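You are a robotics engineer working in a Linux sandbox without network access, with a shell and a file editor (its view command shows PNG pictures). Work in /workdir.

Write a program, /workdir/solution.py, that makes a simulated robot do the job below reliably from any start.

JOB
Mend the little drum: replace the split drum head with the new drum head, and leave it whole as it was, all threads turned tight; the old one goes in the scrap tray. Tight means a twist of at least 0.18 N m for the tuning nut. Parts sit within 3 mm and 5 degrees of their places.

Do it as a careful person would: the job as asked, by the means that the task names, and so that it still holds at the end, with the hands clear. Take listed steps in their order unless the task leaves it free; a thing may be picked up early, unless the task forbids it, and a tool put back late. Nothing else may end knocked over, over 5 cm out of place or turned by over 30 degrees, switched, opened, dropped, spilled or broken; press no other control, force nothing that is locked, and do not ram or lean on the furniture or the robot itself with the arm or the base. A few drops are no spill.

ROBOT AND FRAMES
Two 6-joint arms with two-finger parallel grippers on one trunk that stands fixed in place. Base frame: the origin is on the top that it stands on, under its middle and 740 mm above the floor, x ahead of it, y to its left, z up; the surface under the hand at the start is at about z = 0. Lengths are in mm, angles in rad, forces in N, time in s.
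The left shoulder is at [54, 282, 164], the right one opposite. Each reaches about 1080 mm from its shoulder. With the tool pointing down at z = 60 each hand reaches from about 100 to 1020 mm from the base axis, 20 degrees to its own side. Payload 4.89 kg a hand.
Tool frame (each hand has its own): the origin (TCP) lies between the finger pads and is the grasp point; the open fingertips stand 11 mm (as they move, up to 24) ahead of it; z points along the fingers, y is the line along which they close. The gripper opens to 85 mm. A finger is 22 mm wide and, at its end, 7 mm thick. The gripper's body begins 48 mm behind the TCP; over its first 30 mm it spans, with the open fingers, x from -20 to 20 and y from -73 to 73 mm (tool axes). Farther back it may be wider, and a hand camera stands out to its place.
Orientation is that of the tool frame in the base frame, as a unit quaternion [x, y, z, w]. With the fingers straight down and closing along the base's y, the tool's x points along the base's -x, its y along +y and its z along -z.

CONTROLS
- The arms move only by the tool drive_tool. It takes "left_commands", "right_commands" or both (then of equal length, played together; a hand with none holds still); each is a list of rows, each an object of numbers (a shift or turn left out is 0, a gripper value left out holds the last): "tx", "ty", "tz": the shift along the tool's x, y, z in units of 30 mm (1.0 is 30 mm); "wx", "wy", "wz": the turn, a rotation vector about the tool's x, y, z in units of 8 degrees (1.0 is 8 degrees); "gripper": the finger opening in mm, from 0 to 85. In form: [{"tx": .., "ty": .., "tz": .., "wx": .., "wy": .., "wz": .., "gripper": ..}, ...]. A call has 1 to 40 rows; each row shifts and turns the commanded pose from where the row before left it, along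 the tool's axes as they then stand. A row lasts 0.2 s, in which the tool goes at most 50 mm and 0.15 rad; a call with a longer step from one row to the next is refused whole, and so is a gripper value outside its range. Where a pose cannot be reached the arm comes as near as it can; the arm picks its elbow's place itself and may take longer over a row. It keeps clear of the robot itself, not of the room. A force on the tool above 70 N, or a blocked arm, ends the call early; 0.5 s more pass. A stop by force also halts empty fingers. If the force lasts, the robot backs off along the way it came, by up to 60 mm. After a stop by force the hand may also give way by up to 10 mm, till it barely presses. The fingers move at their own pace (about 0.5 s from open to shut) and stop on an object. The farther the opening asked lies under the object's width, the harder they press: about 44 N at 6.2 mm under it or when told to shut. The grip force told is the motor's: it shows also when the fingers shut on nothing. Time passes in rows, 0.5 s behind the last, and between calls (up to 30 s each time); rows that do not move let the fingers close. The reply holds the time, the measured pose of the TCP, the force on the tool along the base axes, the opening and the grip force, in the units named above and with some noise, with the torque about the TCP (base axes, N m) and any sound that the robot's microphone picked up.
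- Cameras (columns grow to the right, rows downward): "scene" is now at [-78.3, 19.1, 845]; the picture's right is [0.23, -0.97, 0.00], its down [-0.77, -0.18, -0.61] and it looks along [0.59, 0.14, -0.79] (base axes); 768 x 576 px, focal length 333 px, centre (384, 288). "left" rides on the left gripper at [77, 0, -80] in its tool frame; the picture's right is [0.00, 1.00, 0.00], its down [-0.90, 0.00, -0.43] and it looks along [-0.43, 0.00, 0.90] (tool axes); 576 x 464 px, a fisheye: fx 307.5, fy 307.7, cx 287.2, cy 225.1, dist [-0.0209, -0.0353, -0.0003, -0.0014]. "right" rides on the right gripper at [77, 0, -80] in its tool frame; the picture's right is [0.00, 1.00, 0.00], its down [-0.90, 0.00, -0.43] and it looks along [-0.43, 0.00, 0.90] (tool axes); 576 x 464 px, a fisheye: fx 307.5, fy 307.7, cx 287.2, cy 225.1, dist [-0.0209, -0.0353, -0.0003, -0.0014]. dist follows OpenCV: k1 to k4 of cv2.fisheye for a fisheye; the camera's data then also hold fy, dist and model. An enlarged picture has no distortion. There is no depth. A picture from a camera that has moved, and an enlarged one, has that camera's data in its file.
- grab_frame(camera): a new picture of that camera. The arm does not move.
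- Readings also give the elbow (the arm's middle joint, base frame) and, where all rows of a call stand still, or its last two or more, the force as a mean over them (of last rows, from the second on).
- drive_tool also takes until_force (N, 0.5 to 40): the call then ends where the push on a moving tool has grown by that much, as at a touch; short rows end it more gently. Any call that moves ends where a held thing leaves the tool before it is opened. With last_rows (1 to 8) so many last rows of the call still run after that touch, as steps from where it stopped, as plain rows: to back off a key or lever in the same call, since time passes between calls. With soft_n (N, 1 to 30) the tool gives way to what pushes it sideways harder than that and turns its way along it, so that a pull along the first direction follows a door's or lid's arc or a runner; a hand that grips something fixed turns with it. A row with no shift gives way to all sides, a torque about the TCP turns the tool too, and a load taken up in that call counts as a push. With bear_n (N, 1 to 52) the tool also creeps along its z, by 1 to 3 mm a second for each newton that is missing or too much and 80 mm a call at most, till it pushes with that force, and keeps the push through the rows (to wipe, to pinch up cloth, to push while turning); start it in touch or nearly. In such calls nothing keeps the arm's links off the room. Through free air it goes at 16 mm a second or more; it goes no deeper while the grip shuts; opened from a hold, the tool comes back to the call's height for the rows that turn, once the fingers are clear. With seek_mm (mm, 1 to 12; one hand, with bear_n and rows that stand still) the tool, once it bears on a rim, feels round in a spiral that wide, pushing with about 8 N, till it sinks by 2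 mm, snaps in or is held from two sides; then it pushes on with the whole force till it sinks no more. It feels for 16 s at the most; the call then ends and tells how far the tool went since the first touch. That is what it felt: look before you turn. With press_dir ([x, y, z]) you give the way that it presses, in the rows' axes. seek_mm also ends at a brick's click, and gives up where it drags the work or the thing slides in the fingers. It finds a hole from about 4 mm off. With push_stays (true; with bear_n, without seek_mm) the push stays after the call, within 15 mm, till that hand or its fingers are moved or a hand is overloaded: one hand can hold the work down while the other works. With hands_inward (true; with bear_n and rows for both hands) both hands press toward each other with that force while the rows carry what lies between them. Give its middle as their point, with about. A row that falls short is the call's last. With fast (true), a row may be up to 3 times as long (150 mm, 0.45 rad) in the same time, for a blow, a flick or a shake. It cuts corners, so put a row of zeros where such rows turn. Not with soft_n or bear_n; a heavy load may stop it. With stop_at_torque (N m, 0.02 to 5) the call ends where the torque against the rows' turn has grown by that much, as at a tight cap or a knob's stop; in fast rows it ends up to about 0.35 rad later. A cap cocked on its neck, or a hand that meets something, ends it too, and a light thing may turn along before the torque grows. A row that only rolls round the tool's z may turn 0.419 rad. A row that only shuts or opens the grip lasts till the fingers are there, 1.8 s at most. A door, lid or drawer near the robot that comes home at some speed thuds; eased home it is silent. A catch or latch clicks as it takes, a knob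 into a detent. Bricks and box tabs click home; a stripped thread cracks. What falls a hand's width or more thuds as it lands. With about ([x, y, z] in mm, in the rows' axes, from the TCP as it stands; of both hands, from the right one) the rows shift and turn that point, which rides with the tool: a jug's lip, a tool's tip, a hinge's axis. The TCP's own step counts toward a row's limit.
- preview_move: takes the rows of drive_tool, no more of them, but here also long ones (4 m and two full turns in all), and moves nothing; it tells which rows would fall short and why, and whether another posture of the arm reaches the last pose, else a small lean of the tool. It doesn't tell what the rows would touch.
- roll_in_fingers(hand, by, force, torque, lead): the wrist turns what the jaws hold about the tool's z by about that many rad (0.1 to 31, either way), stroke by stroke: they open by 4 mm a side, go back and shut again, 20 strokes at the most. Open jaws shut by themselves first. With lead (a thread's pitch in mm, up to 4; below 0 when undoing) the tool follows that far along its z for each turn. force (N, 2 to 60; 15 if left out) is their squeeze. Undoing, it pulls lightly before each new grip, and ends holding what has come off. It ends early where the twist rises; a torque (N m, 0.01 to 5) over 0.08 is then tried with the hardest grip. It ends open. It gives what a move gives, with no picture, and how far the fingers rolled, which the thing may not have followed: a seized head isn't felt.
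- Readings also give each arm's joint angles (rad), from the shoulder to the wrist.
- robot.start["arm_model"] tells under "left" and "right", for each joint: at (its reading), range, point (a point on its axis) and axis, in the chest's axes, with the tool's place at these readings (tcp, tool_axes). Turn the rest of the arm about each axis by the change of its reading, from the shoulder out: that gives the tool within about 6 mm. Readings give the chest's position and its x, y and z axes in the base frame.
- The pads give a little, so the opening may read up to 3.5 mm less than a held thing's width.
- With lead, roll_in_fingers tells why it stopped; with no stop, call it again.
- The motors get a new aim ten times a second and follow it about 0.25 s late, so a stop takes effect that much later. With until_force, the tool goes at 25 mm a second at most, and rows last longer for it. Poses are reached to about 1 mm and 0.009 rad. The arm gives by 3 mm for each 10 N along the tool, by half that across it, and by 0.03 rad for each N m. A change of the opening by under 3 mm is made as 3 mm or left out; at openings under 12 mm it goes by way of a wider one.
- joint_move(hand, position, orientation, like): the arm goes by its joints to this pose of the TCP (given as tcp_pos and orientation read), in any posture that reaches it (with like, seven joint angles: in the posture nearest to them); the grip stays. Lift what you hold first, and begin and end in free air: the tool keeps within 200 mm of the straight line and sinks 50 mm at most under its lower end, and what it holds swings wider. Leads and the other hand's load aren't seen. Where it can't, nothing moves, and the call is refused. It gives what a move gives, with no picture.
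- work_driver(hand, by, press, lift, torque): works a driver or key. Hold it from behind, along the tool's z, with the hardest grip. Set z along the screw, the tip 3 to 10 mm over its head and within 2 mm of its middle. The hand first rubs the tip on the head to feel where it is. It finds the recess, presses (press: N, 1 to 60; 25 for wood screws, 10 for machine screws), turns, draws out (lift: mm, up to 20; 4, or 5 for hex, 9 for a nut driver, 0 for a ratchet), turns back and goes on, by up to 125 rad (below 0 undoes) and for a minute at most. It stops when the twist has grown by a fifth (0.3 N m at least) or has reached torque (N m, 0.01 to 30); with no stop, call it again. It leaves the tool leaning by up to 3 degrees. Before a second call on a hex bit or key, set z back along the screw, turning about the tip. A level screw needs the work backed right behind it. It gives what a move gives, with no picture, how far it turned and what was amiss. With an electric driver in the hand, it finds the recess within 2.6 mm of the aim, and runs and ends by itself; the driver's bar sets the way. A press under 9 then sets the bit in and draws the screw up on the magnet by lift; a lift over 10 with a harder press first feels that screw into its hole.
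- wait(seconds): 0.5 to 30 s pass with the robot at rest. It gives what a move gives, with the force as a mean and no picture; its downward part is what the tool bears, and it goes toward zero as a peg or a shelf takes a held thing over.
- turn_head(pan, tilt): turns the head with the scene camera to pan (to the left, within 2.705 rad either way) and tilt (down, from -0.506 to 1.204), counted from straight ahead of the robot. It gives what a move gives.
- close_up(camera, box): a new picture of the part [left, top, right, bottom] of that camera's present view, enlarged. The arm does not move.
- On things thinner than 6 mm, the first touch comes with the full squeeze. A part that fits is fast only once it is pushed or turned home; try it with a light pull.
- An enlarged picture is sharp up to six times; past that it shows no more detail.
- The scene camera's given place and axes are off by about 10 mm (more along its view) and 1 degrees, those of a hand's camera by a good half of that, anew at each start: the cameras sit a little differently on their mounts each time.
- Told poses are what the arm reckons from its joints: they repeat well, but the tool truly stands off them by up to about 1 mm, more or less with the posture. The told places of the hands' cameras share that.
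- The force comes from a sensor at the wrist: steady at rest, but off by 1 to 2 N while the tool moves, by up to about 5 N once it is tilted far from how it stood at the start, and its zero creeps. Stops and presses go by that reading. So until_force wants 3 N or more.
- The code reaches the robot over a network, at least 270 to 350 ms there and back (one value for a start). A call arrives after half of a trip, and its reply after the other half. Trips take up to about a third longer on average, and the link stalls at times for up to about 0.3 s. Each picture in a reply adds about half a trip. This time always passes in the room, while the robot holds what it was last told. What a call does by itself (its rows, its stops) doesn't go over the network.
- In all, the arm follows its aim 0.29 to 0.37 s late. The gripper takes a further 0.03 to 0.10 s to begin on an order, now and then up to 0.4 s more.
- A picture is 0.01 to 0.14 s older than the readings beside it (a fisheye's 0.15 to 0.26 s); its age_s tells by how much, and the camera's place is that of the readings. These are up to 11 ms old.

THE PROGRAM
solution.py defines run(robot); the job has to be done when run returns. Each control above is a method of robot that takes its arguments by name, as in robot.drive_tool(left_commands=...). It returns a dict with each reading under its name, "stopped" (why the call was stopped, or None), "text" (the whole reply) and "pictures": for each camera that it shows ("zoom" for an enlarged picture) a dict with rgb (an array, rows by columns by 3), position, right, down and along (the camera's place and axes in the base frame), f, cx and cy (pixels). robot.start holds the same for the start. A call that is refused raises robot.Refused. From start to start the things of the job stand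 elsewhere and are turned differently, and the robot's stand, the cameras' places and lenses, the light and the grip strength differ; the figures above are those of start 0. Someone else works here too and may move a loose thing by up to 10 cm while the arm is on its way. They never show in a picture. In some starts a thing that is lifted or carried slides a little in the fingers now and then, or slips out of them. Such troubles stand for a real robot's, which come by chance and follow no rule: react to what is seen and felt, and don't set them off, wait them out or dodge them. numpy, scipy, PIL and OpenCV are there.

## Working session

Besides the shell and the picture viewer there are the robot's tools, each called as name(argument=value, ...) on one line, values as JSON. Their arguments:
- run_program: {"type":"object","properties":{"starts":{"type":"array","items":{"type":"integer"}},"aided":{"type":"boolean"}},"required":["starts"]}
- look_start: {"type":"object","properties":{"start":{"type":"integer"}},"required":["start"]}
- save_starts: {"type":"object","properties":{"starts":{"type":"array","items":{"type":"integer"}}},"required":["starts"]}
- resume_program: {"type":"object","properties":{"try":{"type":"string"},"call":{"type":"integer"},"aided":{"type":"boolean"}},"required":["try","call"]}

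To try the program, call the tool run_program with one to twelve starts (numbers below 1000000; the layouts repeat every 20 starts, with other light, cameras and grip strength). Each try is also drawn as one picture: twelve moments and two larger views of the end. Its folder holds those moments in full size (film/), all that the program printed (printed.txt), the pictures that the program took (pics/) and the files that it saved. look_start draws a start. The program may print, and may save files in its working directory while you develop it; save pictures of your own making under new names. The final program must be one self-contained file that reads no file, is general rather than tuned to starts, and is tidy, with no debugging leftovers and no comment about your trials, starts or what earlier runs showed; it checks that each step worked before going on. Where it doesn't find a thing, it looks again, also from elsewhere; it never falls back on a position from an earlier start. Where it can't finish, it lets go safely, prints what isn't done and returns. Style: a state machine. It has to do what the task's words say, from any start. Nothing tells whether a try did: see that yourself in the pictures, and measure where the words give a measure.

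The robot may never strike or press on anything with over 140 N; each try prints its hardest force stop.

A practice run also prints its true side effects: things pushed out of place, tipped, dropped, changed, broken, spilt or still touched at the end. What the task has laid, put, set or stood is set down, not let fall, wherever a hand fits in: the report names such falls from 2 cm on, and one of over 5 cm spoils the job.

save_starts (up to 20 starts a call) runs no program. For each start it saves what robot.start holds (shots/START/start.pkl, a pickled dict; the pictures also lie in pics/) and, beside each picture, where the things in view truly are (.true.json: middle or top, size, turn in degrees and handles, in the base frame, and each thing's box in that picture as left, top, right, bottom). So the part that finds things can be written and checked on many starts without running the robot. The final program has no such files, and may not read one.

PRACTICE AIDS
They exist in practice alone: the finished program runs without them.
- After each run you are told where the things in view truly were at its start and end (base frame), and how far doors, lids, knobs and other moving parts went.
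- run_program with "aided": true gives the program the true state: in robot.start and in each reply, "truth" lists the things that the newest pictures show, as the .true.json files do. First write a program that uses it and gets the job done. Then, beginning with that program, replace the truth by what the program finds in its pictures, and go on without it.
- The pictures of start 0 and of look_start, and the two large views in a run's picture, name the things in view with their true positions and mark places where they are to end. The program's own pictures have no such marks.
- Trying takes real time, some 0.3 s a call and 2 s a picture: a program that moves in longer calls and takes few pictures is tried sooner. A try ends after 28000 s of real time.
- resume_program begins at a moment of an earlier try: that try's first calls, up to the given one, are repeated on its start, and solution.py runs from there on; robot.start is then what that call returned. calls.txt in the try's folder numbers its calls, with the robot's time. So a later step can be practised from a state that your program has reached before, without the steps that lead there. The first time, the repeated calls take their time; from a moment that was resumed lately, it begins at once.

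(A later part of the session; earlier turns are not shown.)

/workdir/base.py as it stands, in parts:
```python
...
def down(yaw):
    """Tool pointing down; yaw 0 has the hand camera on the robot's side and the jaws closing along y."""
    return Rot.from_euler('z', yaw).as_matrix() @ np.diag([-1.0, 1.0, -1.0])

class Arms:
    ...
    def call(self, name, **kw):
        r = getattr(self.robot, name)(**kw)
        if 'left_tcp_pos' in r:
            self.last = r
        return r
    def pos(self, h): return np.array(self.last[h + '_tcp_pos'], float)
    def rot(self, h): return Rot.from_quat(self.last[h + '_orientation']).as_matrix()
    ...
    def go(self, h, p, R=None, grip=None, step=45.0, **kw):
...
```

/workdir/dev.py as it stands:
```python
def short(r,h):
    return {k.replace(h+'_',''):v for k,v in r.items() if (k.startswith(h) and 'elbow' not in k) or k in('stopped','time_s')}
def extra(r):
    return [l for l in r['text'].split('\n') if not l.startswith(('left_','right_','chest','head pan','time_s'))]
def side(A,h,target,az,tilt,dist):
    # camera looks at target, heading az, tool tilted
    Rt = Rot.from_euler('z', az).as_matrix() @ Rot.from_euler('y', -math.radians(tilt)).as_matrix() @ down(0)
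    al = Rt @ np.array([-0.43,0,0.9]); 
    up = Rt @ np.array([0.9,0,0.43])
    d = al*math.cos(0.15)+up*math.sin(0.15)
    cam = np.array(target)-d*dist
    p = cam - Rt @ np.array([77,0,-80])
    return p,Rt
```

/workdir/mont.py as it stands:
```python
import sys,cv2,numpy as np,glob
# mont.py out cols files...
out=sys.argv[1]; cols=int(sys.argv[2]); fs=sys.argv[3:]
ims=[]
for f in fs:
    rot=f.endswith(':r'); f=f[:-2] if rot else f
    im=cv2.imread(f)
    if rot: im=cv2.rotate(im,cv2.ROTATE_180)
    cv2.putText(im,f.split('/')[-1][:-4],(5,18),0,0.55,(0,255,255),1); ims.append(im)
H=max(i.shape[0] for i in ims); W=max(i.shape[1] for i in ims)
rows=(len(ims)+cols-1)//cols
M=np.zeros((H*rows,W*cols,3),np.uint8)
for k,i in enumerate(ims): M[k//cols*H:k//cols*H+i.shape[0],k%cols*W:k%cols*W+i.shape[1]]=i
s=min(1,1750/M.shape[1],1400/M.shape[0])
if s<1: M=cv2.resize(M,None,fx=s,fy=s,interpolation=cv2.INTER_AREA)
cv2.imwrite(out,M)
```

```bash
cd /workdir; cat runs/005_start0/printed.txt; python3 mont.py v/a.png 3 $(ls runs/005_start0/pics/*.png | tail -6 )
```

```text
{'stopped': "stopped in row 9 (left hand): the force on the tool changed by as much as was asked; the commanded pose now lies on the row's line, as far along as the tool got", 'time_s': 263.3, 'tcp_pos': [519.8, 299.8, 43.0], 'orientation': [0.002, 1.0, 0.0, -0.003], 'contact_force': [0.0, 0.4, 1.2], 'moment': [-0.04, -0.02, 0.03], 'width': 24.1, 'grip_force': 43.6, 'joint angles': [-0.031, 0.229, 0.0, 2.185, 2.409, 1.571, -0.035], "left joints allow a turn about the tool's z of": [2.967, -2.967]} ["left joints allow a turn about the tool's z of: [2.967, -2.967]", "stopped in row 9 (left hand): the force on the tool changed by as much as was asked; the commanded pose now lies on the row's line, as far along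 as the tool got"]
[([519.0, 300.0, 14.0], 112.0, 0), ([310.0, 125.0, 113.0], -74.0, 0), ([360.0, -50.0, 113.0], -74.0, 0)]
{'stopped': None, 'time_s': 337.0, 'tcp_pos': [308.7, 125.7, 143.6], 'orientation': [0.864, -0.504, 0.007, 0.002], 'contact_force': [-0.1, 0.1, 0.3], 'mean force': [-0.19, -0.19, 0.39], 'moment': [0.0, 0.0, 0.03], 'width': 37.2, 'grip_force': 0.1, 'joint angles': [0.511, -0.192, 0.0, 2.29, 2.112, 1.567, 2.597]} ['fingers rolled: -14.661', 'strokes: 6'] 127.51917624473572
{'stopped': None, 'time_s': 403.2, 'tcp_pos': [308.1, 125.2, 145.9], 'orientation': [0.862, -0.507, 0.009, -0.002], 'contact_force': [-0.4, -0.2, 0.4], 'mean force': [-0.32, -0.06, 0.41], 'moment': [0.03, -0.04, 0.04], 'width': 36.0, 'grip_force': 0.1, 'joint angles': [0.518, -0.195, 0.0, 2.286, 2.108, 1.574, 2.597]} ['fingers rolled: -12.566', 'strokes: 5'] 118.90331625938416
{'stopped': 'it has come off its thread and is still held', 'time_s': 468.4, 'tcp_pos': [307.3, 125.9, 152.1], 'orientation': [0.863, -0.505, 0.006, -0.001], 'contact_force': [-0.1, -0.2, -0.5], 'moment': [0.05, -0.01, 0.01], 'width': 24.1, 'grip_force': 44.0, 'joint angles': [0.517, -0.206, 0.0, 2.274, 2.08, 1.574, 2.599]} ['fingers rolled: -12.566', 'strokes: 5', 'stopped: it has come off its thread and is still held'] 119.12263870239258
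{'stopped': "stopped in row 9 (left hand): the force on the tool changed by as much as was asked; the commanded pose now lies on the row's line, as far along as the tool got", 'time_s': 480.7, 'tcp_pos': [519.3, 360.6, 42.1], 'orientation': [0.0, 1.0, 0.0, 0.0], 'contact_force': [0.1, -0.2, 1.4], 'moment': [0.03, -0.06, 0.03], 'width': 24.1, 'grip_force': 43.9, 'joint angles': [-0.166, 0.204, 0.0, 2.224, 2.428, 1.571, -0.166], "left joints allow a turn about the tool's z of": [2.793, -3.142]} ["left joints allow a turn about the tool's z of: [2.793, -3.142]", "stopped in row 9 (left hand): the force on the tool changed by as much as was asked; the commanded pose now lies on the row's line, as far along as the tool got"]
[([519.0, 300.0, 14.0], 112.0, 0), ([518.0, 360.0, 14.0], -68.0, 0), ([360.0, -49.0, 113.0], -73.0, 0)]
{'stopped': None, 'time_s': 558.5, 'tcp_pos': [360.1, -49.1, 144.0], 'orientation': [0.816, -0.578, -0.008, 0.003], 'contact_force': [0.0, -0.5, 0.4], 'mean force': [-0.16, -0.32, 0.58], 'moment': [0.09, 0.0, 0.0], 'width': 37.2, 'grip_force': 0.0, 'joint angles': [0.756, 0.239, 0.0, 1.836, 2.061, 1.564, 2.665]} ['fingers rolled: -14.486', 'strokes: 6'] 111.31963419914246
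{'stopped': None, 'time_s': 627.7, 'tcp_pos': [359.7, -49.1, 145.9], 'orientation': [0.814, -0.581, -0.003, 0.006], 'contact_force': [-0.3, -0.2, 0.8], 'mean force': [-0.41, -0.23, 0.56], 'moment': [0.04, -0.03, 0.02], 'width': 36.0, 'grip_force': 0.1, 'joint angles': [0.754, 0.232, 0.0, 1.843, 2.07, 1.559, 2.655]} ['fingers rolled: -12.566', 'strokes: 5'] 110.03058934211731
{'stopped': None, 'time_s': 696.0, 'tcp_pos': [359.0, -49.6, 147.4], 'orientation': [0.812, -0.584, 0.003, 0.001], 'contact_force': [-0.6, -0.6, 0.8], 'mean force': [-0.29, -0.71, 0.8], 'moment': [0.09, -0.09, 0.03], 'width': 36.0, 'grip_force': 0.0, 'joint angles': [0.759, 0.225, 0.0, 1.848, 2.082, 1.569, 2.653]} ['fingers rolled: -12.566', 'strokes: 5'] 106.86740374565125
{'stopped': 'the twist at the wrist rose to the torque asked for', 'time_s': 716.5, 'tcp_pos': [359.0, -49.7, 147.0], 'orientation': [0.561, 0.828, -0.002, 0.002], 'contact_force': [-0.8, -0.3, 0.5], 'mean force': [-0.41, -0.55, 0.66], 'moment': [0.05, -0.1, 0.02], 'width': 36.4, 'grip_force': 0.0, 'joint angles': [0.759, 0.229, 0.0, 1.847, 2.079, 1.567, -0.431]} ['fingers rolled: -0.017', 'strokes: 2', 'stopped: the twist at the wrist rose to the torque asked for'] 26.998140811920166
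{'stopped': 'the twist at the wrist rose to the torque asked for', 'time_s': 729.2, 'tcp_pos': [358.9, -49.7, 147.1], 'orientation': [0.561, 0.828, -0.002, 0.002], 'contact_force': [-0.4, -0.6, 0.3], 'mean force': [-0.31, -0.39, 0.47], 'moment': [0.09, -0.03, 0.03], 'width': 36.4, 'grip_force': 0.1, 'joint angles': [0.759, 0.227, 0.0, 1.847, 2.079, 1.567, -0.433]} ['fingers rolled: 0.0', 'strokes: 2', 'stopped: the twist at the wrist rose to the torque asked for'] 19.1056809425354
{'stopped': 'the twist at the wrist rose to the torque asked for', 'time_s': 741.7, 'tcp_pos': [358.8, -49.7, 147.1], 'orientation': [0.563, 0.827, -0.002, 0.002], 'contact_force': [-0.2, 0.0, 0.1], 'mean force': [-0.19, -0.58, 0.5], 'moment': [0.01, -0.02, 0.03], 'width': 36.4, 'grip_force': 0.0, 'joint angles': [0.759, 0.227, 0.0, 1.848, 2.079, 1.567, -0.436]} ['fingers rolled: 0.0', 'strokes: 2', 'stopped: the twist at the wrist rose to the torque asked for'] 19.02784752845764
{'stopped': None, 'time_s': 753.3, 'tcp_pos': [459.9, 330.4, 34.4], 'orientation': [0.0, 1.0, 0.0, 0.002], 'contact_force': [-0.5, -0.5, 0.5], 'moment': [0.08, -0.06, 0.03], 'width': 36.4, 'grip_force': 0.1, 'joint angles': [-0.113, 0.11, 0.0, 2.374, 2.487, 1.571, -0.113], "left joints allow a turn about the tool's z of": [2.793, -3.142]} ["left joints allow a turn about the tool's z of: [2.793, -3.142]"]
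[([519.0, 300.0, 14.0], 112.0, 0), ([518.0, 360.0, 14.0], -68.0, 0), ([359.0, -50.0, 119.0], 43.0, 0)]
[{'name': 'drum shell', 'centre': [395.0, 56.0, 58.0], 'size': [205.0, 201.0, 116.0], 'yaw': -74.0, 'tilt': 0, 'foot_top_z': [0.0, 116.0]}, {'name': 'new drum head', 'centre': [251.0, 324.0, 37.0], 'size': [174.0, 174.0, 14.0], 'yaw': 164.0, 'tilt': 0, 'foot_top_z': [30.0, 44.0]}, {'name': 'drum hoop', 'centre': [396.0, 56.0, 106.0], 'size': [210.0, 203.0, 20.0], 'yaw': -74.0, 'tilt': 0, 'foot_top_z': [96.0, 116.0]}, {'name': 'tuning nut', 'centre': [519.0, 300.0, 14.0], 'size': [26.0, 26.0, 28.0], 'yaw': 112.0, 'tilt': 0, 'foot_top_z': [0.0, 28.0]}, {'name': 'tuning nut', 'centre': [518.0, 360.0, 14.0], 'size': [26.0, 26.0, 28.0], 'yaw': -68.0, 'tilt': 0, 'foot_top_z': [0.0, 28.0]}, {'name': 'tuning nut', 'centre': [359.0, -50.0, 119.0], 'size': [26.0, 26.0, 28.0], 'yaw': 43.0, 'tilt': 0, 'foot_top_z': [105.0, 133.0]}, {'name': 'split drum head', 'centre': [383.0, 52.0, 95.0], 'size': [174.0, 174.0, 14.0], 'yaw': -74.0, 'tilt': 0, 'foot_top_z': [88.0, 102.0]}, {'name': 'scrap', 'top': [400.0, -230.0, 4.0], 'size': [219.0, 219.0], 'yaw': -90.0}, {'name': 'scrap tray', 'centre': [400.0, -230.0, 15.0], 'size': [225.0, 225.0, 30.0], 'yaw': -90.0, 'tilt': 0, 'foot_top_z': [0.0, 30.0]}, {'name': 'drum leaflet', 'centre': [657.0, 150.0, 133.0], 'size': [420.0, 193.0, 265.0], 'yaw': -95.0, 'tilt': 0, 'foot_top_z': [0.0, 265.0]}, {'name': 'single sleeve', 'centre': [688.0, -452.0, 10.0], 'size': [184.0, 184.0, 4.0], 'yaw': -89.0, 'tilt': 0, 'foot_top_z': [8.0, 12.0]}, {'name': 'single sleeve', 'centre': [693.0, -447.0, 6.0], 'size': [184.0, 184.0, 4.0], 'yaw': -89.0, 'tilt': 0, 'foot_top_z': [4.0, 8.0]}, {'name': 'single sleeve', 'centre': [693.0, -454.0, 2.0], 'size': [184.0,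 184.0, 4.0], 'yaw': -93.0, 'tilt': 0, 'foot_top_z': [0.0, 4.0]}]
```

View /workdir/v/a.png

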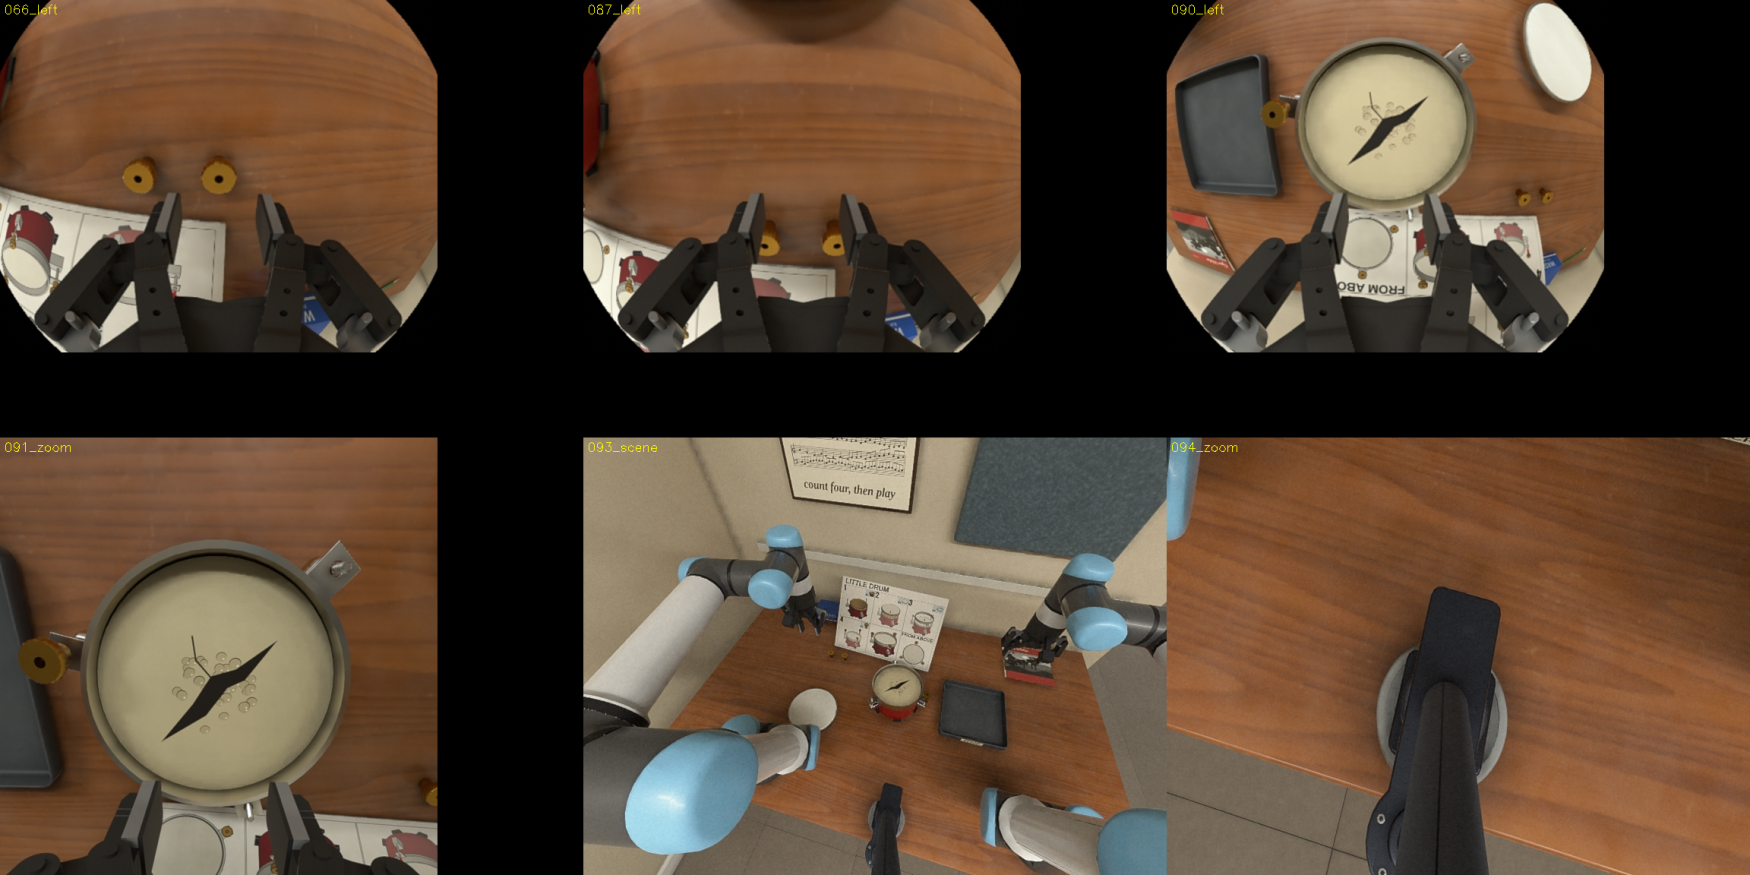

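```bash
cd /workdir; cat runs/005_start0/calls.txt | tail -50 | tr '\n' ';'; ls
```

```text
26 244.6 s drive_tool;27 244.9 s close_up;28 246.9 s wait;29 248.8 s drive_tool;30 252.7 s drive_tool;31 256.9 s drive_tool;32 258.9 s drive_tool;33 260.7 s drive_tool;34 263.3 s drive_tool;35 264.6 s drive_tool;36 265.8 s drive_tool;37 266.2 s grab_frame;38 268.1 s drive_tool;39 270.5 s drive_tool;40 271.9 s drive_tool;41 337.0 s roll_in_fingers;42 403.2 s roll_in_fingers;43 468.4 s roll_in_fingers;44 469.6 s drive_tool;45 473.6 s drive_tool;46 476.2 s drive_tool;47 478.0 s drive_tool;48 480.7 s drive_tool;49 482.1 s drive_tool;50 483.3 s drive_tool;51 483.6 s grab_frame;52 485.5 s drive_tool;53 489.4 s drive_tool;54 491.7 s drive_tool;55 558.5 s roll_in_fingers;56 627.7 s roll_in_fingers;57 696.0 s roll_in_fingers;58 716.5 s roll_in_fingers;59 729.2 s roll_in_fingers;60 741.7 s roll_in_fingers;61 742.9 s drive_tool;62 745.8 s drive_tool;63 748.5 s drive_tool;64 750.3 s drive_tool;65 753.3 s drive_tool;66 754.6 s drive_tool;67 755.8 s drive_tool;68 756.1 s grab_frame;69 758.1 s drive_tool;70 760.5 s drive_tool;71 760.8 s grab_frame;72 761.3 s close_up;73 764.0 s drive_tool;74 764.4 s grab_frame;75 764.9 s close_up;base.py
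dev.py
e1.py
e2.py
e3.py
e4.py
mont.py
pics
runs
shots
solution.py
start0
v
```

```bash
cd /workdir; cat >> dev.py <<'EOF'
import time
def T(A,name):
    return [(t['centre'],t['yaw'],t['tilt']) for t in A.last['truth'] if name in t['name']]
def brief(A,h):
    r=A.last
    return f"t={r['time_s']} p={r[h+'_tcp_pos']} F={r.get(h+'_mean force',r[h+'_contact_force'])} M={r[h+'_moment']} w={r[h+'_width']} g={r[h+'_grip_force']} j7={r[h+'_joint angles'][-1]} q={r[h+'_orientation']} {r['stopped']}"
def roll(a,step=0.415):
    n=math.ceil(abs(a)/step)
    return [dict(wz=a/n/math.radians(8)) for _ in range(n)]
def park(A,xy):
    h='left'
    A.go(h,[*A.pos(h)[:2],200],down(0))
    A.go(h,[*xy,200],down(0))
    A.go(h,[*xy,52],down(0))
    r=A.go(h,[*xy,35],down(0),step=2,until_force=4); print(brief(A,h))
    A.go(h,A.pos(h),grip=45)
    A.go(h,A.pos(h)+[0,0,40])
    A.go(h,[*xy,220])
EOF
cat > e5.py <<'EOF'
def run(robot):
    A = Arms(robot); h='left'
    A.go('right',[450,-280,300],down(0))
    first=True
    for n,xy in (([486,81],[520,300]),([310,125],[520,360]),([359.3,-50],[460,360])):
        A.go(h,[*n,200],down(0),grip=36)
        j=A.last['left_joint angles'][-1]
        A.call('drive_tool',left_commands=roll(2.85+j))
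        yaw=-2.85-j
        A.go(h,[*n,141.5],down(yaw)); print(brief(A,h))
        t=time.time()
        if first:
            A.call('drive_tool',left_commands=[dict(gripper=19),{},{}]); print(brief(A,h))
            for k in range(10):
                A.call('drive_tool',left_commands=roll(-0.04)); print(k,brief(A,h))
            A.call('drive_tool',left_commands=[dict(gripper=34)]+roll(0.4))
        first=False
        for k in range(9):
            A.call('drive_tool',left_commands=[dict(gripper=19)]+roll(-2.85)+[dict(tz=-0.9/30)]+roll(-2.85)); print('turn',k,brief(A,h))
            if k==8: break
            A.call('drive_tool',left_commands=[dict(gripper=34)]+roll(5.7)); print('back',k,brief(A,h))
        print('real',time.time()-t)
        A.call('grab_frame',camera='left'); print(T(A,'nut'),T(A,'shell'))
        A.go(h,A.pos(h)+[0,0,4],step=1,until_force=3); print(brief(A,h))
        if A.last['stopped']: return
        A.go(h,A.pos(h)+[0,0,20])
        j=A.last['left_joint angles']
        A.call('drive_tool',left_commands=roll(j[-1]-j[0]))
        park(A,xy)
    A.go('left',[400,52,230],down(0))
    A.call('grab_frame', camera='left'); print(T(A,''))
EOF
cat base.py dev.py e5.py > solution.py
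```

```text
(no output)
```

run_program(starts=[0], aided=true)

```text
start 0: the program crashed; ended at 314 s after 108 calls; force stops 0; side effects: none; picture: runs/006_start0/film.png
truly, at the start (base frame, mm): drum shell middle [397.0, 55.0, 58.0], turned -74.0 degrees; new drum head middle [251.0, 324.0, 37.0], turned 164.0 degrees; drum hoop middle [398.0, 56.0, 106.0], turned -74.0 degrees; tuning nut middle [486.0, 81.0, 113.0], turned -74.0 degrees; tuning nut middle [310.0, 125.0, 113.0], turned -74.0 degrees; tuning nut middle [359.0, -50.0, 113.0], turned -74.0 degrees; split drum head middle [385.0, 52.0, 95.0], turned -74.0 degrees; scrap top [400.0, -230.0, 4.0], turned -90.0 degrees; drum leaflet middle [657.0, 150.0, 133.0], turned -95.0 degrees; stock box middle [760.0, 450.0, 28.0], turned -89.0 degrees; scrap tray middle [400.0, -230.0, 15.0], turned -90.0 degrees; single sleeve middle [688.0, -452.0, 10.0], turned -89.0 degrees; single sleeve middle [693.0, -447.0, 6.0], turned -89.0 degrees; single sleeve middle [693.0, -454.0, 2.0], turned -93.0 degrees
truly, at the end (base frame, mm): drum shell middle [397.0, 55.0, 58.0], turned -74.0 degrees; new drum head middle [251.0, 324.0, 37.0], turned 164.0 degrees; drum hoop middle [398.0, 56.0, 106.0], turned -74.0 degrees; tuning nut middle [521.0, 300.0, 14.0], turned 131.0 degrees; tuning nut middle [520.0, 359.0, 14.0], turned 132.0 degrees; tuning nut middle [460.0, 360.0, 14.0], turned 122.0 degrees; split drum head middle [385.0, 52.0, 95.0], turned -74.0 degrees; scrap top [400.0, -230.0, 4.0], turned -90.0 degrees; scrap tray middle [400.0, -230.0, 15.0], turned -90.0 degrees; drum leaflet middle [657.0, 150.0, 133.0], turned -95.0 degrees; round block middle [251.0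, 324.0, 21.0], turned 164.0 degrees; single sleeve middle [688.0, -452.0, 10.0], turned -89.0 degrees; single sleeve middle [693.0, -447.0, 6.0], turned -89.0 degrees; single sleeve middle [693.0, -454.0, 2.0], turned -93.0 degrees
 M=[-0.03, 0.0, 0.01] w=34.5 g=0.2 j7=-2.843 q=[0.973, -0.229, -0.002, -0.001] None
turn 4 t=258.1 p=[359.2, -49.9, 146.3] F=[0.0, -0.1, 0.9] M=[0.03, -0.04, -0.01] w=24.1 g=26.5 j7=2.857 q=[0.867, -0.499, -0.001, 0.001] None
back 4 t=262.2 p=[359.6, -49.9, 146.0] F=[-0.2, 0.1, 0.4] M=[-0.01, -0.03, 0.02] w=34.5 g=0.1 j7=-2.847 q=[0.973, -0.231, 0.0, -0.002] None
turn 5 t=266.6 p=[359.4, -50.0, 147.3] F=[1.4, -4.2, 0.3] M=[0.01, -0.01, 0.0] w=24.1 g=26.2 j7=2.859 q=[0.867, -0.498, 0.001, 0.0] None
back 5 t=271.2 p=[359.1, -49.7, 147.2] F=[-0.1, 0.1, 0.5] M=[-0.02, -0.02, 0.02] w=34.5 g=0.0 j7=-2.843 q=[0.973, -0.229, -0.001, 0.0] None
turn 6 t=275.6 p=[359.5, -49.7, 148.1] F=[-0.1, -0.1, 0.3] M=[0.0, -0.02, 0.02] w=24.1 g=25.7 j7=2.855 q=[0.866, -0.5, -0.001, 0.0] None
back 6 t=279.8 p=[359.0, -49.6, 148.1] F=[0.2, 0.2, 0.5] M=[-0.01, 0.02, 0.02] w=34.5 g=0.1 j7=-2.841 q=[0.973, -0.229, 0.001, -0.001] None
turn 7 t=284.6 p=[359.1, -50.2, 148.7] F=[0.1, -0.3, 0.2] M=[0.0, -0.01, 0.01] w=24.1 g=26.1 j7=2.861 q=[0.867, -0.498, 0.001, -0.001] None
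back 7 t=288.8 p=[358.9, -49.6, 148.8] F=[-0.2, 0.1, 0.5] M=[-0.01, -0.03, 0.02] w=34.5 g=0.1 j7=-2.843 q=[0.973, -0.229, 0.0, -0.001] None
turn 8 t=293.2 p=[359.1, -49.9, 150.0] F=[-0.3, 0.2, 0.2] M=[-0.02, -0.04, 0.02] w=25.2 g=38.1 j7=2.857 q=[0.866, -0.499, -0.001, -0.002] None
real 137.92970728874207
[([521.0, 300.0, 14.0], 131.0, 0), ([520.0, 359.0, 14.0], 132.0, 0), ([359.0, -50.0, 120.0], -117.0, 0)] [([397.0, 55.0, 58.0], -74.0, 0)]
t=295.5 p=[359.2, -49.9, 153.9] F=[0.1, -0.2, -0.3] M=[0.02, 0.02, 0.01] w=25.2 g=38.4 j7=2.855 q=[0.866, -0.5, -0.001, -0.002] None
t=307.0 p=[460.1, 360.3, 43.6] F=[-0.1, 0.0, 0.9] M=[0.01, -0.06, 0.04] w=25.2 g=37.2 j7=-0.185 q=[-0.001, 1.0, 0.003, 0.001] stopped in row 7 (left hand): the force on the tool changed by as much as was asked; the commanded pose now lies on the row's line, as far along as the tool got
Traceback (most recent call last):
  File "solution.py", line 104, in run
    A.call('grab_frame', camera='left'); print(T(A,''))
                                               ~^^^^^^
  File "solution.py", line 58, in T
    return [(t['centre'],t['yaw'],t['tilt']) for t in A.last['truth'] if name in t['name']]
             ~^^^^^^^^^^
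KeyError: 'centre'
```

```bash
cd /workdir; cat runs/006_start0/printed.txt
```

```text
t=7.7 p=[486.2, 80.9, 141.8] F=[0.4, 0.1, 0.6] M=[-0.01, 0.06, 0.02] w=36.4 g=0.0 j7=-2.852 q=[0.998, -0.066, 0.001, 0.003] None
t=9.7 p=[486.1, 80.9, 142.0] F=[-0.07, -0.14, 0.87] M=[0.09, -0.08, 0.03] w=24.1 g=26.0 j7=-2.85 q=[0.998, -0.066, 0.001, 0.003] None
0 t=10.9 p=[486.1, 80.9, 142.0] F=[0.1, 0.2, 0.8] M=[0.01, -0.02, -0.24] w=24.1 g=26.4 j7=-2.822 q=[0.999, -0.051, 0.001, 0.003] None
1 t=12.1 p=[486.1, 80.9, 142.0] F=[0.3, 0.4, 0.7] M=[0.05, 0.0, -0.32] w=24.1 g=26.1 j7=-2.787 q=[0.999, -0.034, 0.002, 0.002] None
2 t=13.3 p=[486.1, 80.9, 142.0] F=[0.0, 0.7, 1.6] M=[0.01, 0.11, -0.29] w=24.4 g=26.4 j7=-2.74 q=[1.0, -0.01, 0.002, 0.002] None
3 t=14.5 p=[486.1, 80.9, 142.0] F=[0.2, 0.1, 0.4] M=[-0.09, 0.01, -0.31] w=24.4 g=25.9 j7=-2.705 q=[1.0, 0.007, 0.002, 0.002] None
4 t=15.7 p=[486.1, 80.9, 142.0] F=[0.0, 0.0, 0.3] M=[-0.1, -0.02, -0.27] w=24.4 g=26.6 j7=-2.66 q=[1.0, 0.03, 0.002, 0.002] None
5 t=16.8 p=[486.1, 80.9, 142.0] F=[-0.2, 0.5, 1.5] M=[0.13, 0.01, -0.24] w=24.4 g=26.5 j7=-2.621 q=[0.999, 0.048, 0.002, 0.002] None
6 t=18.0 p=[486.1, 80.9, 142.0] F=[-0.7, 0.2, 0.5] M=[-0.03, -0.07, -0.23] w=24.4 g=26.0 j7=-2.583 q=[0.998, 0.067, 0.002, 0.002] None
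7 t=19.1 p=[486.1, 80.9, 142.0] F=[0.4, 0.2, 0.7] M=[0.0, -0.01, -0.2] w=24.4 g=26.6 j7=-2.536 q=[0.996, 0.091, 0.002, 0.002] None
8 t=20.4 p=[486.1, 80.9, 142.0] F=[0.6, -0.4, 0.4] M=[0.01, 0.04, -0.16] w=24.4 g=26.3 j7=-2.499 q=[0.994, 0.109, 0.002, 0.002] None
9 t=21.6 p=[486.1, 80.9, 142.1] F=[-0.6, 0.1, 0.8] M=[0.04, -0.04, -0.13] w=24.4 g=25.8 j7=-2.457 q=[0.992, 0.13, 0.003, 0.001] None
turn 0 t=27.6 p=[486.1, 80.6, 142.9] F=[-0.1, 0.0, 0.5] M=[0.02, 0.0, -0.02] w=24.1 g=26.7 j7=2.852 q=[0.937, -0.349, 0.002, 0.0] None
back 0 t=31.9 p=[486.0, 80.4, 142.6] F=[0.2, 0.0, 0.4] M=[0.01, 0.02, 0.01] w=34.5 g=0.1 j7=-2.857 q=[0.998, -0.068, 0.001, 0.003] None
turn 1 t=36.3 p=[486.2, 80.8, 143.8] F=[0.0, 0.0, 0.4] M=[0.01, -0.02, -0.02] w=24.1 g=25.1 j7=2.848 q=[0.936, -0.351, 0.001, 0.0] None
back 1 t=40.5 p=[486.1, 80.8, 143.6] F=[-0.5, 0.2, 0.5] M=[-0.03, -0.07, 0.0] w=34.5 g=0.0 j7=-2.854 q=[0.998, -0.067, 0.001, 0.003] None
turn 2 t=44.9 p=[486.1, 80.6, 144.3] F=[0.2, 0.4, 0.7] M=[-0.04, 0.02, -0.03] w=24.1 g=25.5 j7=2.848 q=[0.936, -0.351, 0.001, 0.0] None
back 2 t=49.1 p=[486.1, 80.5, 144.1] F=[0.3, 0.1, -0.1] M=[-0.01, 0.04, -0.01] w=34.5 g=0.1 j7=-2.855 q=[0.998, -0.068, 0.001, 0.003] None
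turn 3 t=53.5 p=[486.2, 81.0, 145.1] F=[-0.5, 0.4, 0.4] M=[0.11, -0.03, -0.03] w=24.1 g=25.4 j7=2.848 q=[0.937, -0.35, 0.002, 0.001] None
back 3 t=57.9 p=[486.0, 80.9, 145.1] F=[0.2, -0.1, 0.6] M=[0.01, 0.02, 0.0] w=34.5 g=0.1 j7=-2.855 q=[0.998, -0.068, 0.0, 0.002] None
turn 4 t=62.3 p=[486.2, 81.0, 146.3] F=[-0.3, 0.5, 0.4] M=[0.08, -0.01, -0.03] w=24.1 g=25.8 j7=2.845 q=[0.936, -0.352, 0.003, 0.0] None
back 4 t=66.5 p=[486.5, 81.0, 146.0] F=[-0.1, -0.2, 0.5] M=[0.03, -0.01, 0.0] w=34.5 g=0.1 j7=-2.857 q=[0.998, -0.068, 0.0, 0.003] None
turn 5 t=71.1 p=[486.3, 80.8, 146.8] F=[-0.4, 0.2, 0.2] M=[0.16, -0.01, -0.02] w=24.1 g=25.9 j7=2.847 q=[0.936, -0.352, 0.001, 0.001] None
back 5 t=75.3 p=[486.1, 80.6, 147.1] F=[-0.3, 0.0, 0.6] M=[0.0, -0.04, 0.0] w=34.5 g=0.1 j7=-2.854 q=[0.998, -0.067, -0.001, 0.002] None
turn 6 t=79.7 p=[486.2, 80.7, 147.9] F=[-0.3, 0.4, 0.5] M=[-0.07, -0.07, -0.01] w=24.1 g=25.7 j7=2.845 q=[0.936, -0.353, 0.001, 0.0] None
back 6 t=83.9 p=[486.5, 80.7, 147.8] F=[-0.2, 0.0, 0.3] M=[0.0, -0.02, 0.0] w=34.5 g=0.0 j7=-2.854 q=[0.998, -0.067, 0.001, 0.002] None
turn 7 t=88.3 p=[486.0, 80.9, 148.9] F=[0.0, 0.1, 0.2] M=[-0.02, 0.0, 0.01] w=25.2 g=37.6 j7=2.85 q=[0.937, -0.349, 0.002, 0.002] None
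back 7 t=92.4 p=[486.0, 80.8, 148.8] F=[0.1, 0.1, 0.4] M=[-0.02, 0.0, 0.0] w=34.5 g=0.0 j7=-2.857 q=[0.998, -0.068, 0.0, 0.002] None
turn 8 t=96.9 p=[486.0, 80.7, 150.0] F=[0.5, 0.1, 0.5] M=[-0.04, 0.06, 0.0] w=26.0 g=42.8 j7=2.848 q=[0.936, -0.351, 0.003, 0.0] None
real 250.7242705821991
[([486.0, 81.0, 120.0], -90.0, 0), ([310.0, 125.0, 113.0], -74.0, 0), ([359.0, -50.0, 113.0], -74.0, 0)] [([397.0, 56.0, 58.0], -74.0, 0)]
t=99.3 p=[486.0, 80.6, 153.6] F=[-0.1, -0.1, -0.2] M=[0.02, -0.02, -0.01] w=26.0 g=42.9 j7=2.848 q=[0.936, -0.351, 0.003, 0.0] None
t=109.9 p=[520.0, 300.4, 43.8] F=[-0.2, 0.5, 1.2] M=[-0.06, -0.02, 0.01] w=26.0 g=42.7 j7=-0.033 q=[0.003, 1.0, 0.003, 0.002] stopped in row 7 (left hand): the force on the tool changed by as much as was asked; the commanded pose now lies on the row's line, as far along as the tool got
t=120.8 p=[310.0, 125.0, 141.8] F=[0.4, -0.1, 0.5] M=[0.01, 0.05, 0.02] w=35.6 g=0.1 j7=-2.859 q=[0.993, -0.115, 0.002, 0.0] None
turn 0 t=125.1 p=[309.8, 124.9, 142.5] F=[0.3, 0.7, 0.6] M=[-0.03, -0.01, -0.02] w=24.1 g=25.5 j7=2.841 q=[0.918, -0.396, 0.0, 0.001] None
back 0 t=129.3 p=[309.7, 124.6, 142.2] F=[0.3, -0.1, 0.4] M=[0.01, 0.04, 0.0] w=34.5 g=0.1 j7=-2.859 q=[0.993, -0.116, -0.001, -0.001] None
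turn 1 t=133.8 p=[309.8, 125.1, 143.2] F=[-0.4, 0.0, 0.5] M=[0.0, -0.1, -0.02] w=24.1 g=26.1 j7=2.848 q=[0.919, -0.394, 0.002, -0.001] None
back 1 t=138.0 p=[309.9, 124.7, 143.2] F=[0.0, 0.1, 0.1] M=[-0.02, -0.01, 0.0] w=34.5 g=0.1 j7=-2.854 q=[0.994, -0.113, 0.0, 0.0] None
turn 2 t=142.8 p=[309.9, 125.0, 144.3] F=[0.3, 0.6, 0.7] M=[-0.02, -0.05, -0.02] w=24.1 g=25.6 j7=2.847 q=[0.919, -0.393, 0.001, 0.001] None
back 2 t=146.9 p=[309.8, 124.8, 143.9] F=[-0.1, -0.2, 0.2] M=[0.03, -0.02, 0.01] w=34.5 g=0.2 j7=-2.862 q=[0.993, -0.116, 0.0, 0.002] None
turn 3 t=151.3 p=[310.3, 124.8, 144.9] F=[0.8, 0.8, 0.4] M=[0.0, 0.01, -0.02] w=24.1 g=24.8 j7=2.845 q=[0.919, -0.394, 0.0, 0.0] None
back 3 t=155.5 p=[310.1, 124.5, 145.1] F=[-0.2, 0.0, 0.3] M=[0.01, -0.02, 0.01] w=34.5 g=0.0 j7=-2.861 q=[0.993, -0.116, 0.0, 0.001] None
turn 4 t=159.9 p=[310.2, 124.7, 146.3] F=[0.2, 0.5, 0.3] M=[0.04, -0.04, -0.02] w=24.1 g=26.4 j7=2.845 q=[0.919, -0.394, 0.001, 0.001] None
back 4 t=164.1 p=[310.0, 124.4, 145.9] F=[0.0, 0.3, 0.3] M=[-0.04, -0.01, 0.0] w=34.5 g=0.1 j7=-2.85 q=[0.994, -0.113, 0.0, -0.002] None
turn 5 t=168.5 p=[310.0, 125.0, 146.9] F=[0.1, -0.1, 0.6] M=[0.03, -0.02, -0.01] w=24.1 g=25.2 j7=2.848 q=[0.919, -0.393, 0.001, -0.001] None
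back 5 t=172.6 p=[309.9, 124.7, 146.7] F=[0.3, 0.0, 0.4] M=[0.0, 0.05, 0.0] w=34.5 g=0.1 j7=-2.854 q=[0.994, -0.113, 0.0, -0.001] None
turn 6 t=177.0 p=[309.9, 125.1, 147.7] F=[-0.1, -0.1, 0.0] M=[0.01, -0.04, 0.01] w=24.1 g=26.0 j7=2.843 q=[0.919, -0.395, 0.0, 0.001] None
back 6 t=181.2 p=[309.7, 124.9, 147.9] F=[-0.1, -0.2, -0.1] M=[0.04, -0.01, 0.0] w=34.5 g=0.1 j7=-2.862 q=[0.993, -0.116, 0.0, 0.002] None
turn 7 t=185.5 p=[309.7, 125.1, 148.7] F=[-0.2, 0.4, 0.7] M=[-0.05, -0.02, 0.01] w=25.2 g=38.3 j7=2.845 q=[0.919, -0.395, -0.002, 0.0] None
back 7 t=189.7 p=[309.3, 124.9, 149.5] F=[0.1, 0.0, 0.5] M=[0.01, 0.01, 0.02] w=34.5 g=0.1 j7=-2.861 q=[0.993, -0.115, 0.0, 0.002] None
turn 8 t=194.1 p=[309.5, 125.2, 149.6] F=[0.0, 0.1, 0.4] M=[-0.01, 0.01, 0.01] w=26.0 g=43.0 j7=2.843 q=[0.919, -0.394, 0.0, 0.001] None
real 153.0552680492401
[([521.0, 300.0, 14.0], 131.0, 0), ([310.0, 125.0, 119.0], -95.0, 1), ([359.0, -50.0, 113.0], -74.0, 0)] [([397.0, 56.0, 58.0], -74.0, 0)]
t=196.4 p=[309.8, 125.1, 153.2] F=[0.0, -0.1, -0.4] M=[0.01, 0.0, 0.0] w=26.0 g=42.1 j7=2.843 q=[0.919, -0.395, 0.0, 0.001] None
t=207.6 p=[520.2, 359.4, 44.5] F=[0.4, -0.3, 1.1] M=[0.05, 0.01, 0.03] w=26.0 g=42.8 j7=-0.159 q=[-0.003, 1.0, -0.003, 0.0] stopped in row 7 (left hand): the force on the tool changed by as much as was asked; the commanded pose now lies on the row's line, as far along as the tool got
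t=219.3 p=[359.4, -49.6, 141.6] F=[-0.2, 0.0, 1.2] M=[0.0, -0.02, 0.04] w=36.0 g=0.0 j7=-2.847 q=[0.973, -0.23, 0.0, 0.002] None
turn 0 t=223.7 p=[359.5, -49.4, 142.6] F=[-0.5, 0.3, 0.7] M=[-0.05, -0.05, 0.0] w=24.1 g=25.6 j7=2.857 q=[0.867, -0.499, -0.002, 0.0] None
back 0 t=228.0 p=[359.3, -49.6, 142.4] F=[-0.1, 0.1, 0.3] M=[0.0, -0.01, 0.01] w=34.5 g=0.1 j7=-2.847 q=[0.973, -0.231, 0.001, -0.001] None
turn 1 t=232.3 p=[359.3, -49.5, 143.5] F=[0.1, 0.0, 0.3] M=[0.02, 0.03, -0.01] w=24.1 g=29.7 j7=2.854 q=[0.866, -0.5, 0.001, 0.0] None
back 1 t=236.5 p=[359.1, -49.6, 143.4] F=[-0.2, 0.2, 0.3] M=[-0.04, -0.02, 0.02] w=34.5 g=0.1 j7=-2.847 q=[0.973, -0.23, 0.0, 0.0] None
turn 2 t=240.9 p=[359.0, -49.7, 144.2] F=[-0.3, 0.0, 0.1] M=[0.0, -0.01, -0.02] w=24.1 g=25.9 j7=2.859 q=[0.867, -0.499, 0.0, 0.0] None
back 2 t=245.1 p=[358.8, -49.8, 144.1] F=[0.2, 0.1, 0.1] M=[-0.01, 0.02, 0.01] w=34.5 g=0.1 j7=-2.848 q=[0.973, -0.232, 0.0, 0.0] None
turn 3 t=249.5 p=[359.0, -49.5, 145.1] F=[-0.7, 0.3, 0.3] M=[0.01, 0.0, -0.01] w=24.1 g=26.8 j7=2.857 q=[0.867, -0.498, -0.001, 0.0] None
back 3 t=253.7 p=[358.8, -49.7, 145.4] F=[0.0, 0.3, 0.5] M=[-0.03, 0.0, 0.01] w=34.5 g=0.2 j7=-2.843 q=[0.973, -0.229, -0.002, -0.001] None
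turn 4 t=258.1 p=[359.2, -49.9, 146.3] F=[0.0, -0.1, 0.9] M=[0.03, -0.04, -0.01] w=24.1 g=26.5 j7=2.857 q=[0.867, -0.499, -0.001, 0.001] None
back 4 t=262.2 p=[359.6, -49.9, 146.0] F=[-0.2, 0.1, 0.4] M=[-0.01, -0.03, 0.02] w=34.5 g=0.1 j7=-2.847 q=[0.973, -0.231, 0.0, -0.002] None
turn 5 t=266.6 p=[359.4, -50.0, 147.3] F=[1.4, -4.2, 0.3] M=[0.01, -0.01, 0.0] w=24.1 g=26.2 j7=2.859 q=[0.867, -0.498, 0.001, 0.0] None
back 5 t=271.2 p=[359.1, -49.7, 147.2] F=[-0.1, 0.1, 0.5] M=[-0.02, -0.02, 0.02] w=34.5 g=0.0 j7=-2.843 q=[0.973, -0.229, -0.001, 0.0] None
turn 6 t=275.6 p=[359.5, -49.7, 148.1] F=[-0.1, -0.1, 0.3] M=[0.0, -0.02, 0.02] w=24.1 g=25.7 j7=2.855 q=[0.866, -0.5, -0.001, 0.0] None
back 6 t=279.8 p=[359.0, -49.6, 148.1] F=[0.2, 0.2, 0.5] M=[-0.01, 0.02, 0.02] w=34.5 g=0.1 j7=-2.841 q=[0.973, -0.229, 0.001, -0.001] None
turn 7 t=284.6 p=[359.1, -50.2, 148.7] F=[0.1, -0.3, 0.2] M=[0.0, -0.01, 0.01] w=24.1 g=26.1 j7=2.861 q=[0.867, -0.498, 0.001, -0.001] None
back 7 t=288.8 p=[358.9, -49.6, 148.8] F=[-0.2, 0.1, 0.5] M=[-0.01, -0.03, 0.02] w=34.5 g=0.1 j7=-2.843 q=[0.973, -0.229, 0.0, -0.001] None
turn 8 t=293.2 p=[359.1, -49.9, 150.0] F=[-0.3, 0.2, 0.2] M=[-0.02, -0.04, 0.02] w=25.2 g=38.1 j7=2.857 q=[0.866, -0.499, -0.001, -0.002] None
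real 137.92970728874207
[([521.0, 300.0, 14.0], 131.0, 0), ([520.0, 359.0, 14.0], 132.0, 0), ([359.0, -50.0, 120.0], -117.0, 0)] [([397.0, 55.0, 58.0], -74.0, 0)]
t=295.5 p=[359.2, -49.9, 153.9] F=[0.1, -0.2, -0.3] M=[0.02, 0.02, 0.01] w=25.2 g=38.4 j7=2.855 q=[0.866, -0.5, -0.001, -0.002] None
t=307.0 p=[460.1, 360.3, 43.6] F=[-0.1, 0.0, 0.9] M=[0.01, -0.06, 0.04] w=25.2 g=37.2 j7=-0.185 q=[-0.001, 1.0, 0.003, 0.001] stopped in row 7 (left hand): the force on the tool changed by as much as was asked; the commanded pose now lies on the row's line, as far along as the tool got
Traceback (most recent call last):
  File "solution.py", line 104, in run
    A.call('grab_frame', camera='left'); print(T(A,''))
                                               ~^^^^^^
  File "solution.py", line 58, in T
    return [(t['centre'],t['yaw'],t['tilt']) for t in A.last['truth'] if name in t['name']]
             ~^^^^^^^^^^
KeyError: 'centre'
```

```bash
cd /workdir; sed -i "s/if name in t\['name'\]\]/if name in t['name'] and 'centre' in t]/" dev.py
cat >> dev.py <<'EOF'
H=('left','right')
def pair(c,ax,r):
    # ax: direction from the middle to the left hand
    u=np.array([math.cos(ax),math.sin(ax),0]); c=np.array(c,float)
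    return {'left':(c+u*r,down(ax-math.pi)),'right':(c-u*r,down(ax))}
class Two:
    def __init__(s,A):
        s.A=A; s.sync()
    def sync(s): s.cmd={h:(s.A.pos(h),s.A.rot(h)) for h in H}
    def path(s,ways,grip=None,**kw):
        rows={h:[] for h in H}
        for w in ways:
            for h in H:
                rows[h]+=s.A.rows(*s.cmd[h],*w[h],n=1,grip=grip); s.cmd[h]=w[h]
        n=len(rows['left'])
        for i in range(0,n,40):
            r=s.A.call('drive_tool',left_commands=rows['left'][i:i+40],right_commands=rows['right'][i:i+40],**kw)
            if r['stopped']: print('STOP',r['stopped']); s.sync(); break
    def free(s,w,grip=None):
        n=max(len(s.A.rows(*s.cmd[h],*w[h])) for h in H)
        ways=[]
        for i in range(1,n+1):
            ways.append({h:(s.cmd[h][0]+(w[h][0]-s.cmd[h][0])*i/n, s.cmd[h][1]@Rot.from_rotvec(Rot.from_matrix(s.cmd[h][1].T@w[h][1]).as_rotvec()*i/n).as_matrix()) for h in H})
        s.path(ways,grip)
    def carry(s,a,b,step=20,**kw):
        a=np.array(a,float); b=np.array(b,float)
        n=max(1,math.ceil(np.linalg.norm((b-a)[:3])/step),math.ceil(abs(b[3]-a[3])/0.1))
        s.path([pair(q[:3],q[3],q[4]) for q in (a+(b-a)*i/n for i in range(1,n+1))],**kw)
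        return b
    def show(s,tag):
        print(tag,s.A.last['time_s'],' | '.join(f"e={np.round(s.A.pos(h)-s.cmd[h][0],1)} F={s.A.last[h+'_contact_force']} M={s.A.last[h+'_moment']} w={s.A.last[h+'_width']}" for h in H))
    def pics(s):
        for h in H: s.A.call('grab_frame',camera=h)
EOF
cat > e6.py <<'EOF'
def run(robot):
    A = Arms(robot); W=Two(A)
    ax=math.radians(106)
    W.free(pair([385,52,220],ax,110),grip=40); W.show('above'); W.pics()
    q=np.array([385,52,220,ax,104])
    q=W.carry(q,[385,52,124,ax,104]); W.show('down'); W.pics()
    for r in (97,96,95,94,93):
        q=W.carry(q,[385,52,124,ax,r],step=2); W.show(f'r{r}')
    q=W.carry(q,[385,52,134,ax,93],step=4); W.show('lift'); W.pics(); print(T(A,'drum h'))
    q=W.carry(q,[385,52,170,ax,93],step=8); W.show('lift'); W.pics(); print(T(A,'drum h'))
    q=W.carry(q,[170,-10,170,ax-0.3,93]); W.show('over'); W.pics(); print(T(A,'hoop'))
    q=W.carry(q,[170,-10,40,ax-0.3,93]); W.show('low');
    for z in (32,29,28,27,26):
        q=W.carry(q,[170,-10,z,ax-0.3,93]); W.show(f'z{z}')
    q=W.carry(q,[170,-10,26,ax-0.3,104]); W.show('open'); W.pics(); print(T(A,'hoop'))
    q=W.carry(q,[170,-10,200,ax-0.3,104],step=40); W.pics()
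    # old head
    q=W.carry(q,[385,52,200,ax,104],step=40); W.pics()
    q=W.carry(q,[385,52,108,ax,104],step=30); W.show('down'); W.pics()
    for r in (96,95,94,93):
        q=W.carry(q,[385,52,108,ax,r],step=2); W.show(f'r{r}')
    q=W.carry(q,[385,52,165,ax,93],step=8); W.show('lift'); W.pics(); print(T(A,'split'),T(A,'shell'))
    a2=math.radians(135)
    q=W.carry(q,[400,-230,165,a2,93]); W.show('over'); W.pics(); print(T(A,'split'))
    q=W.carry(q,[400,-230,40,a2,93]); W.show('low')
    for z in (32,29,28,27):
        q=W.carry(q,[400,-230,z,a2,93]); W.show(f'z{z}')
    q=W.carry(q,[400,-230,28,a2,100]); W.show('open'); W.pics(); print(T(A,'split'))
    q=W.carry(q,[400,-230,200,a2,100],step=40); W.pics()
    q=W.carry(q,[385,52,200,ax,104],step=40); W.pics()
    A.call('close_up',camera='left',box=[140,100,440,400])
EOF
cat base.py dev.py e6.py > solution.py
```

```text
(no output)
```

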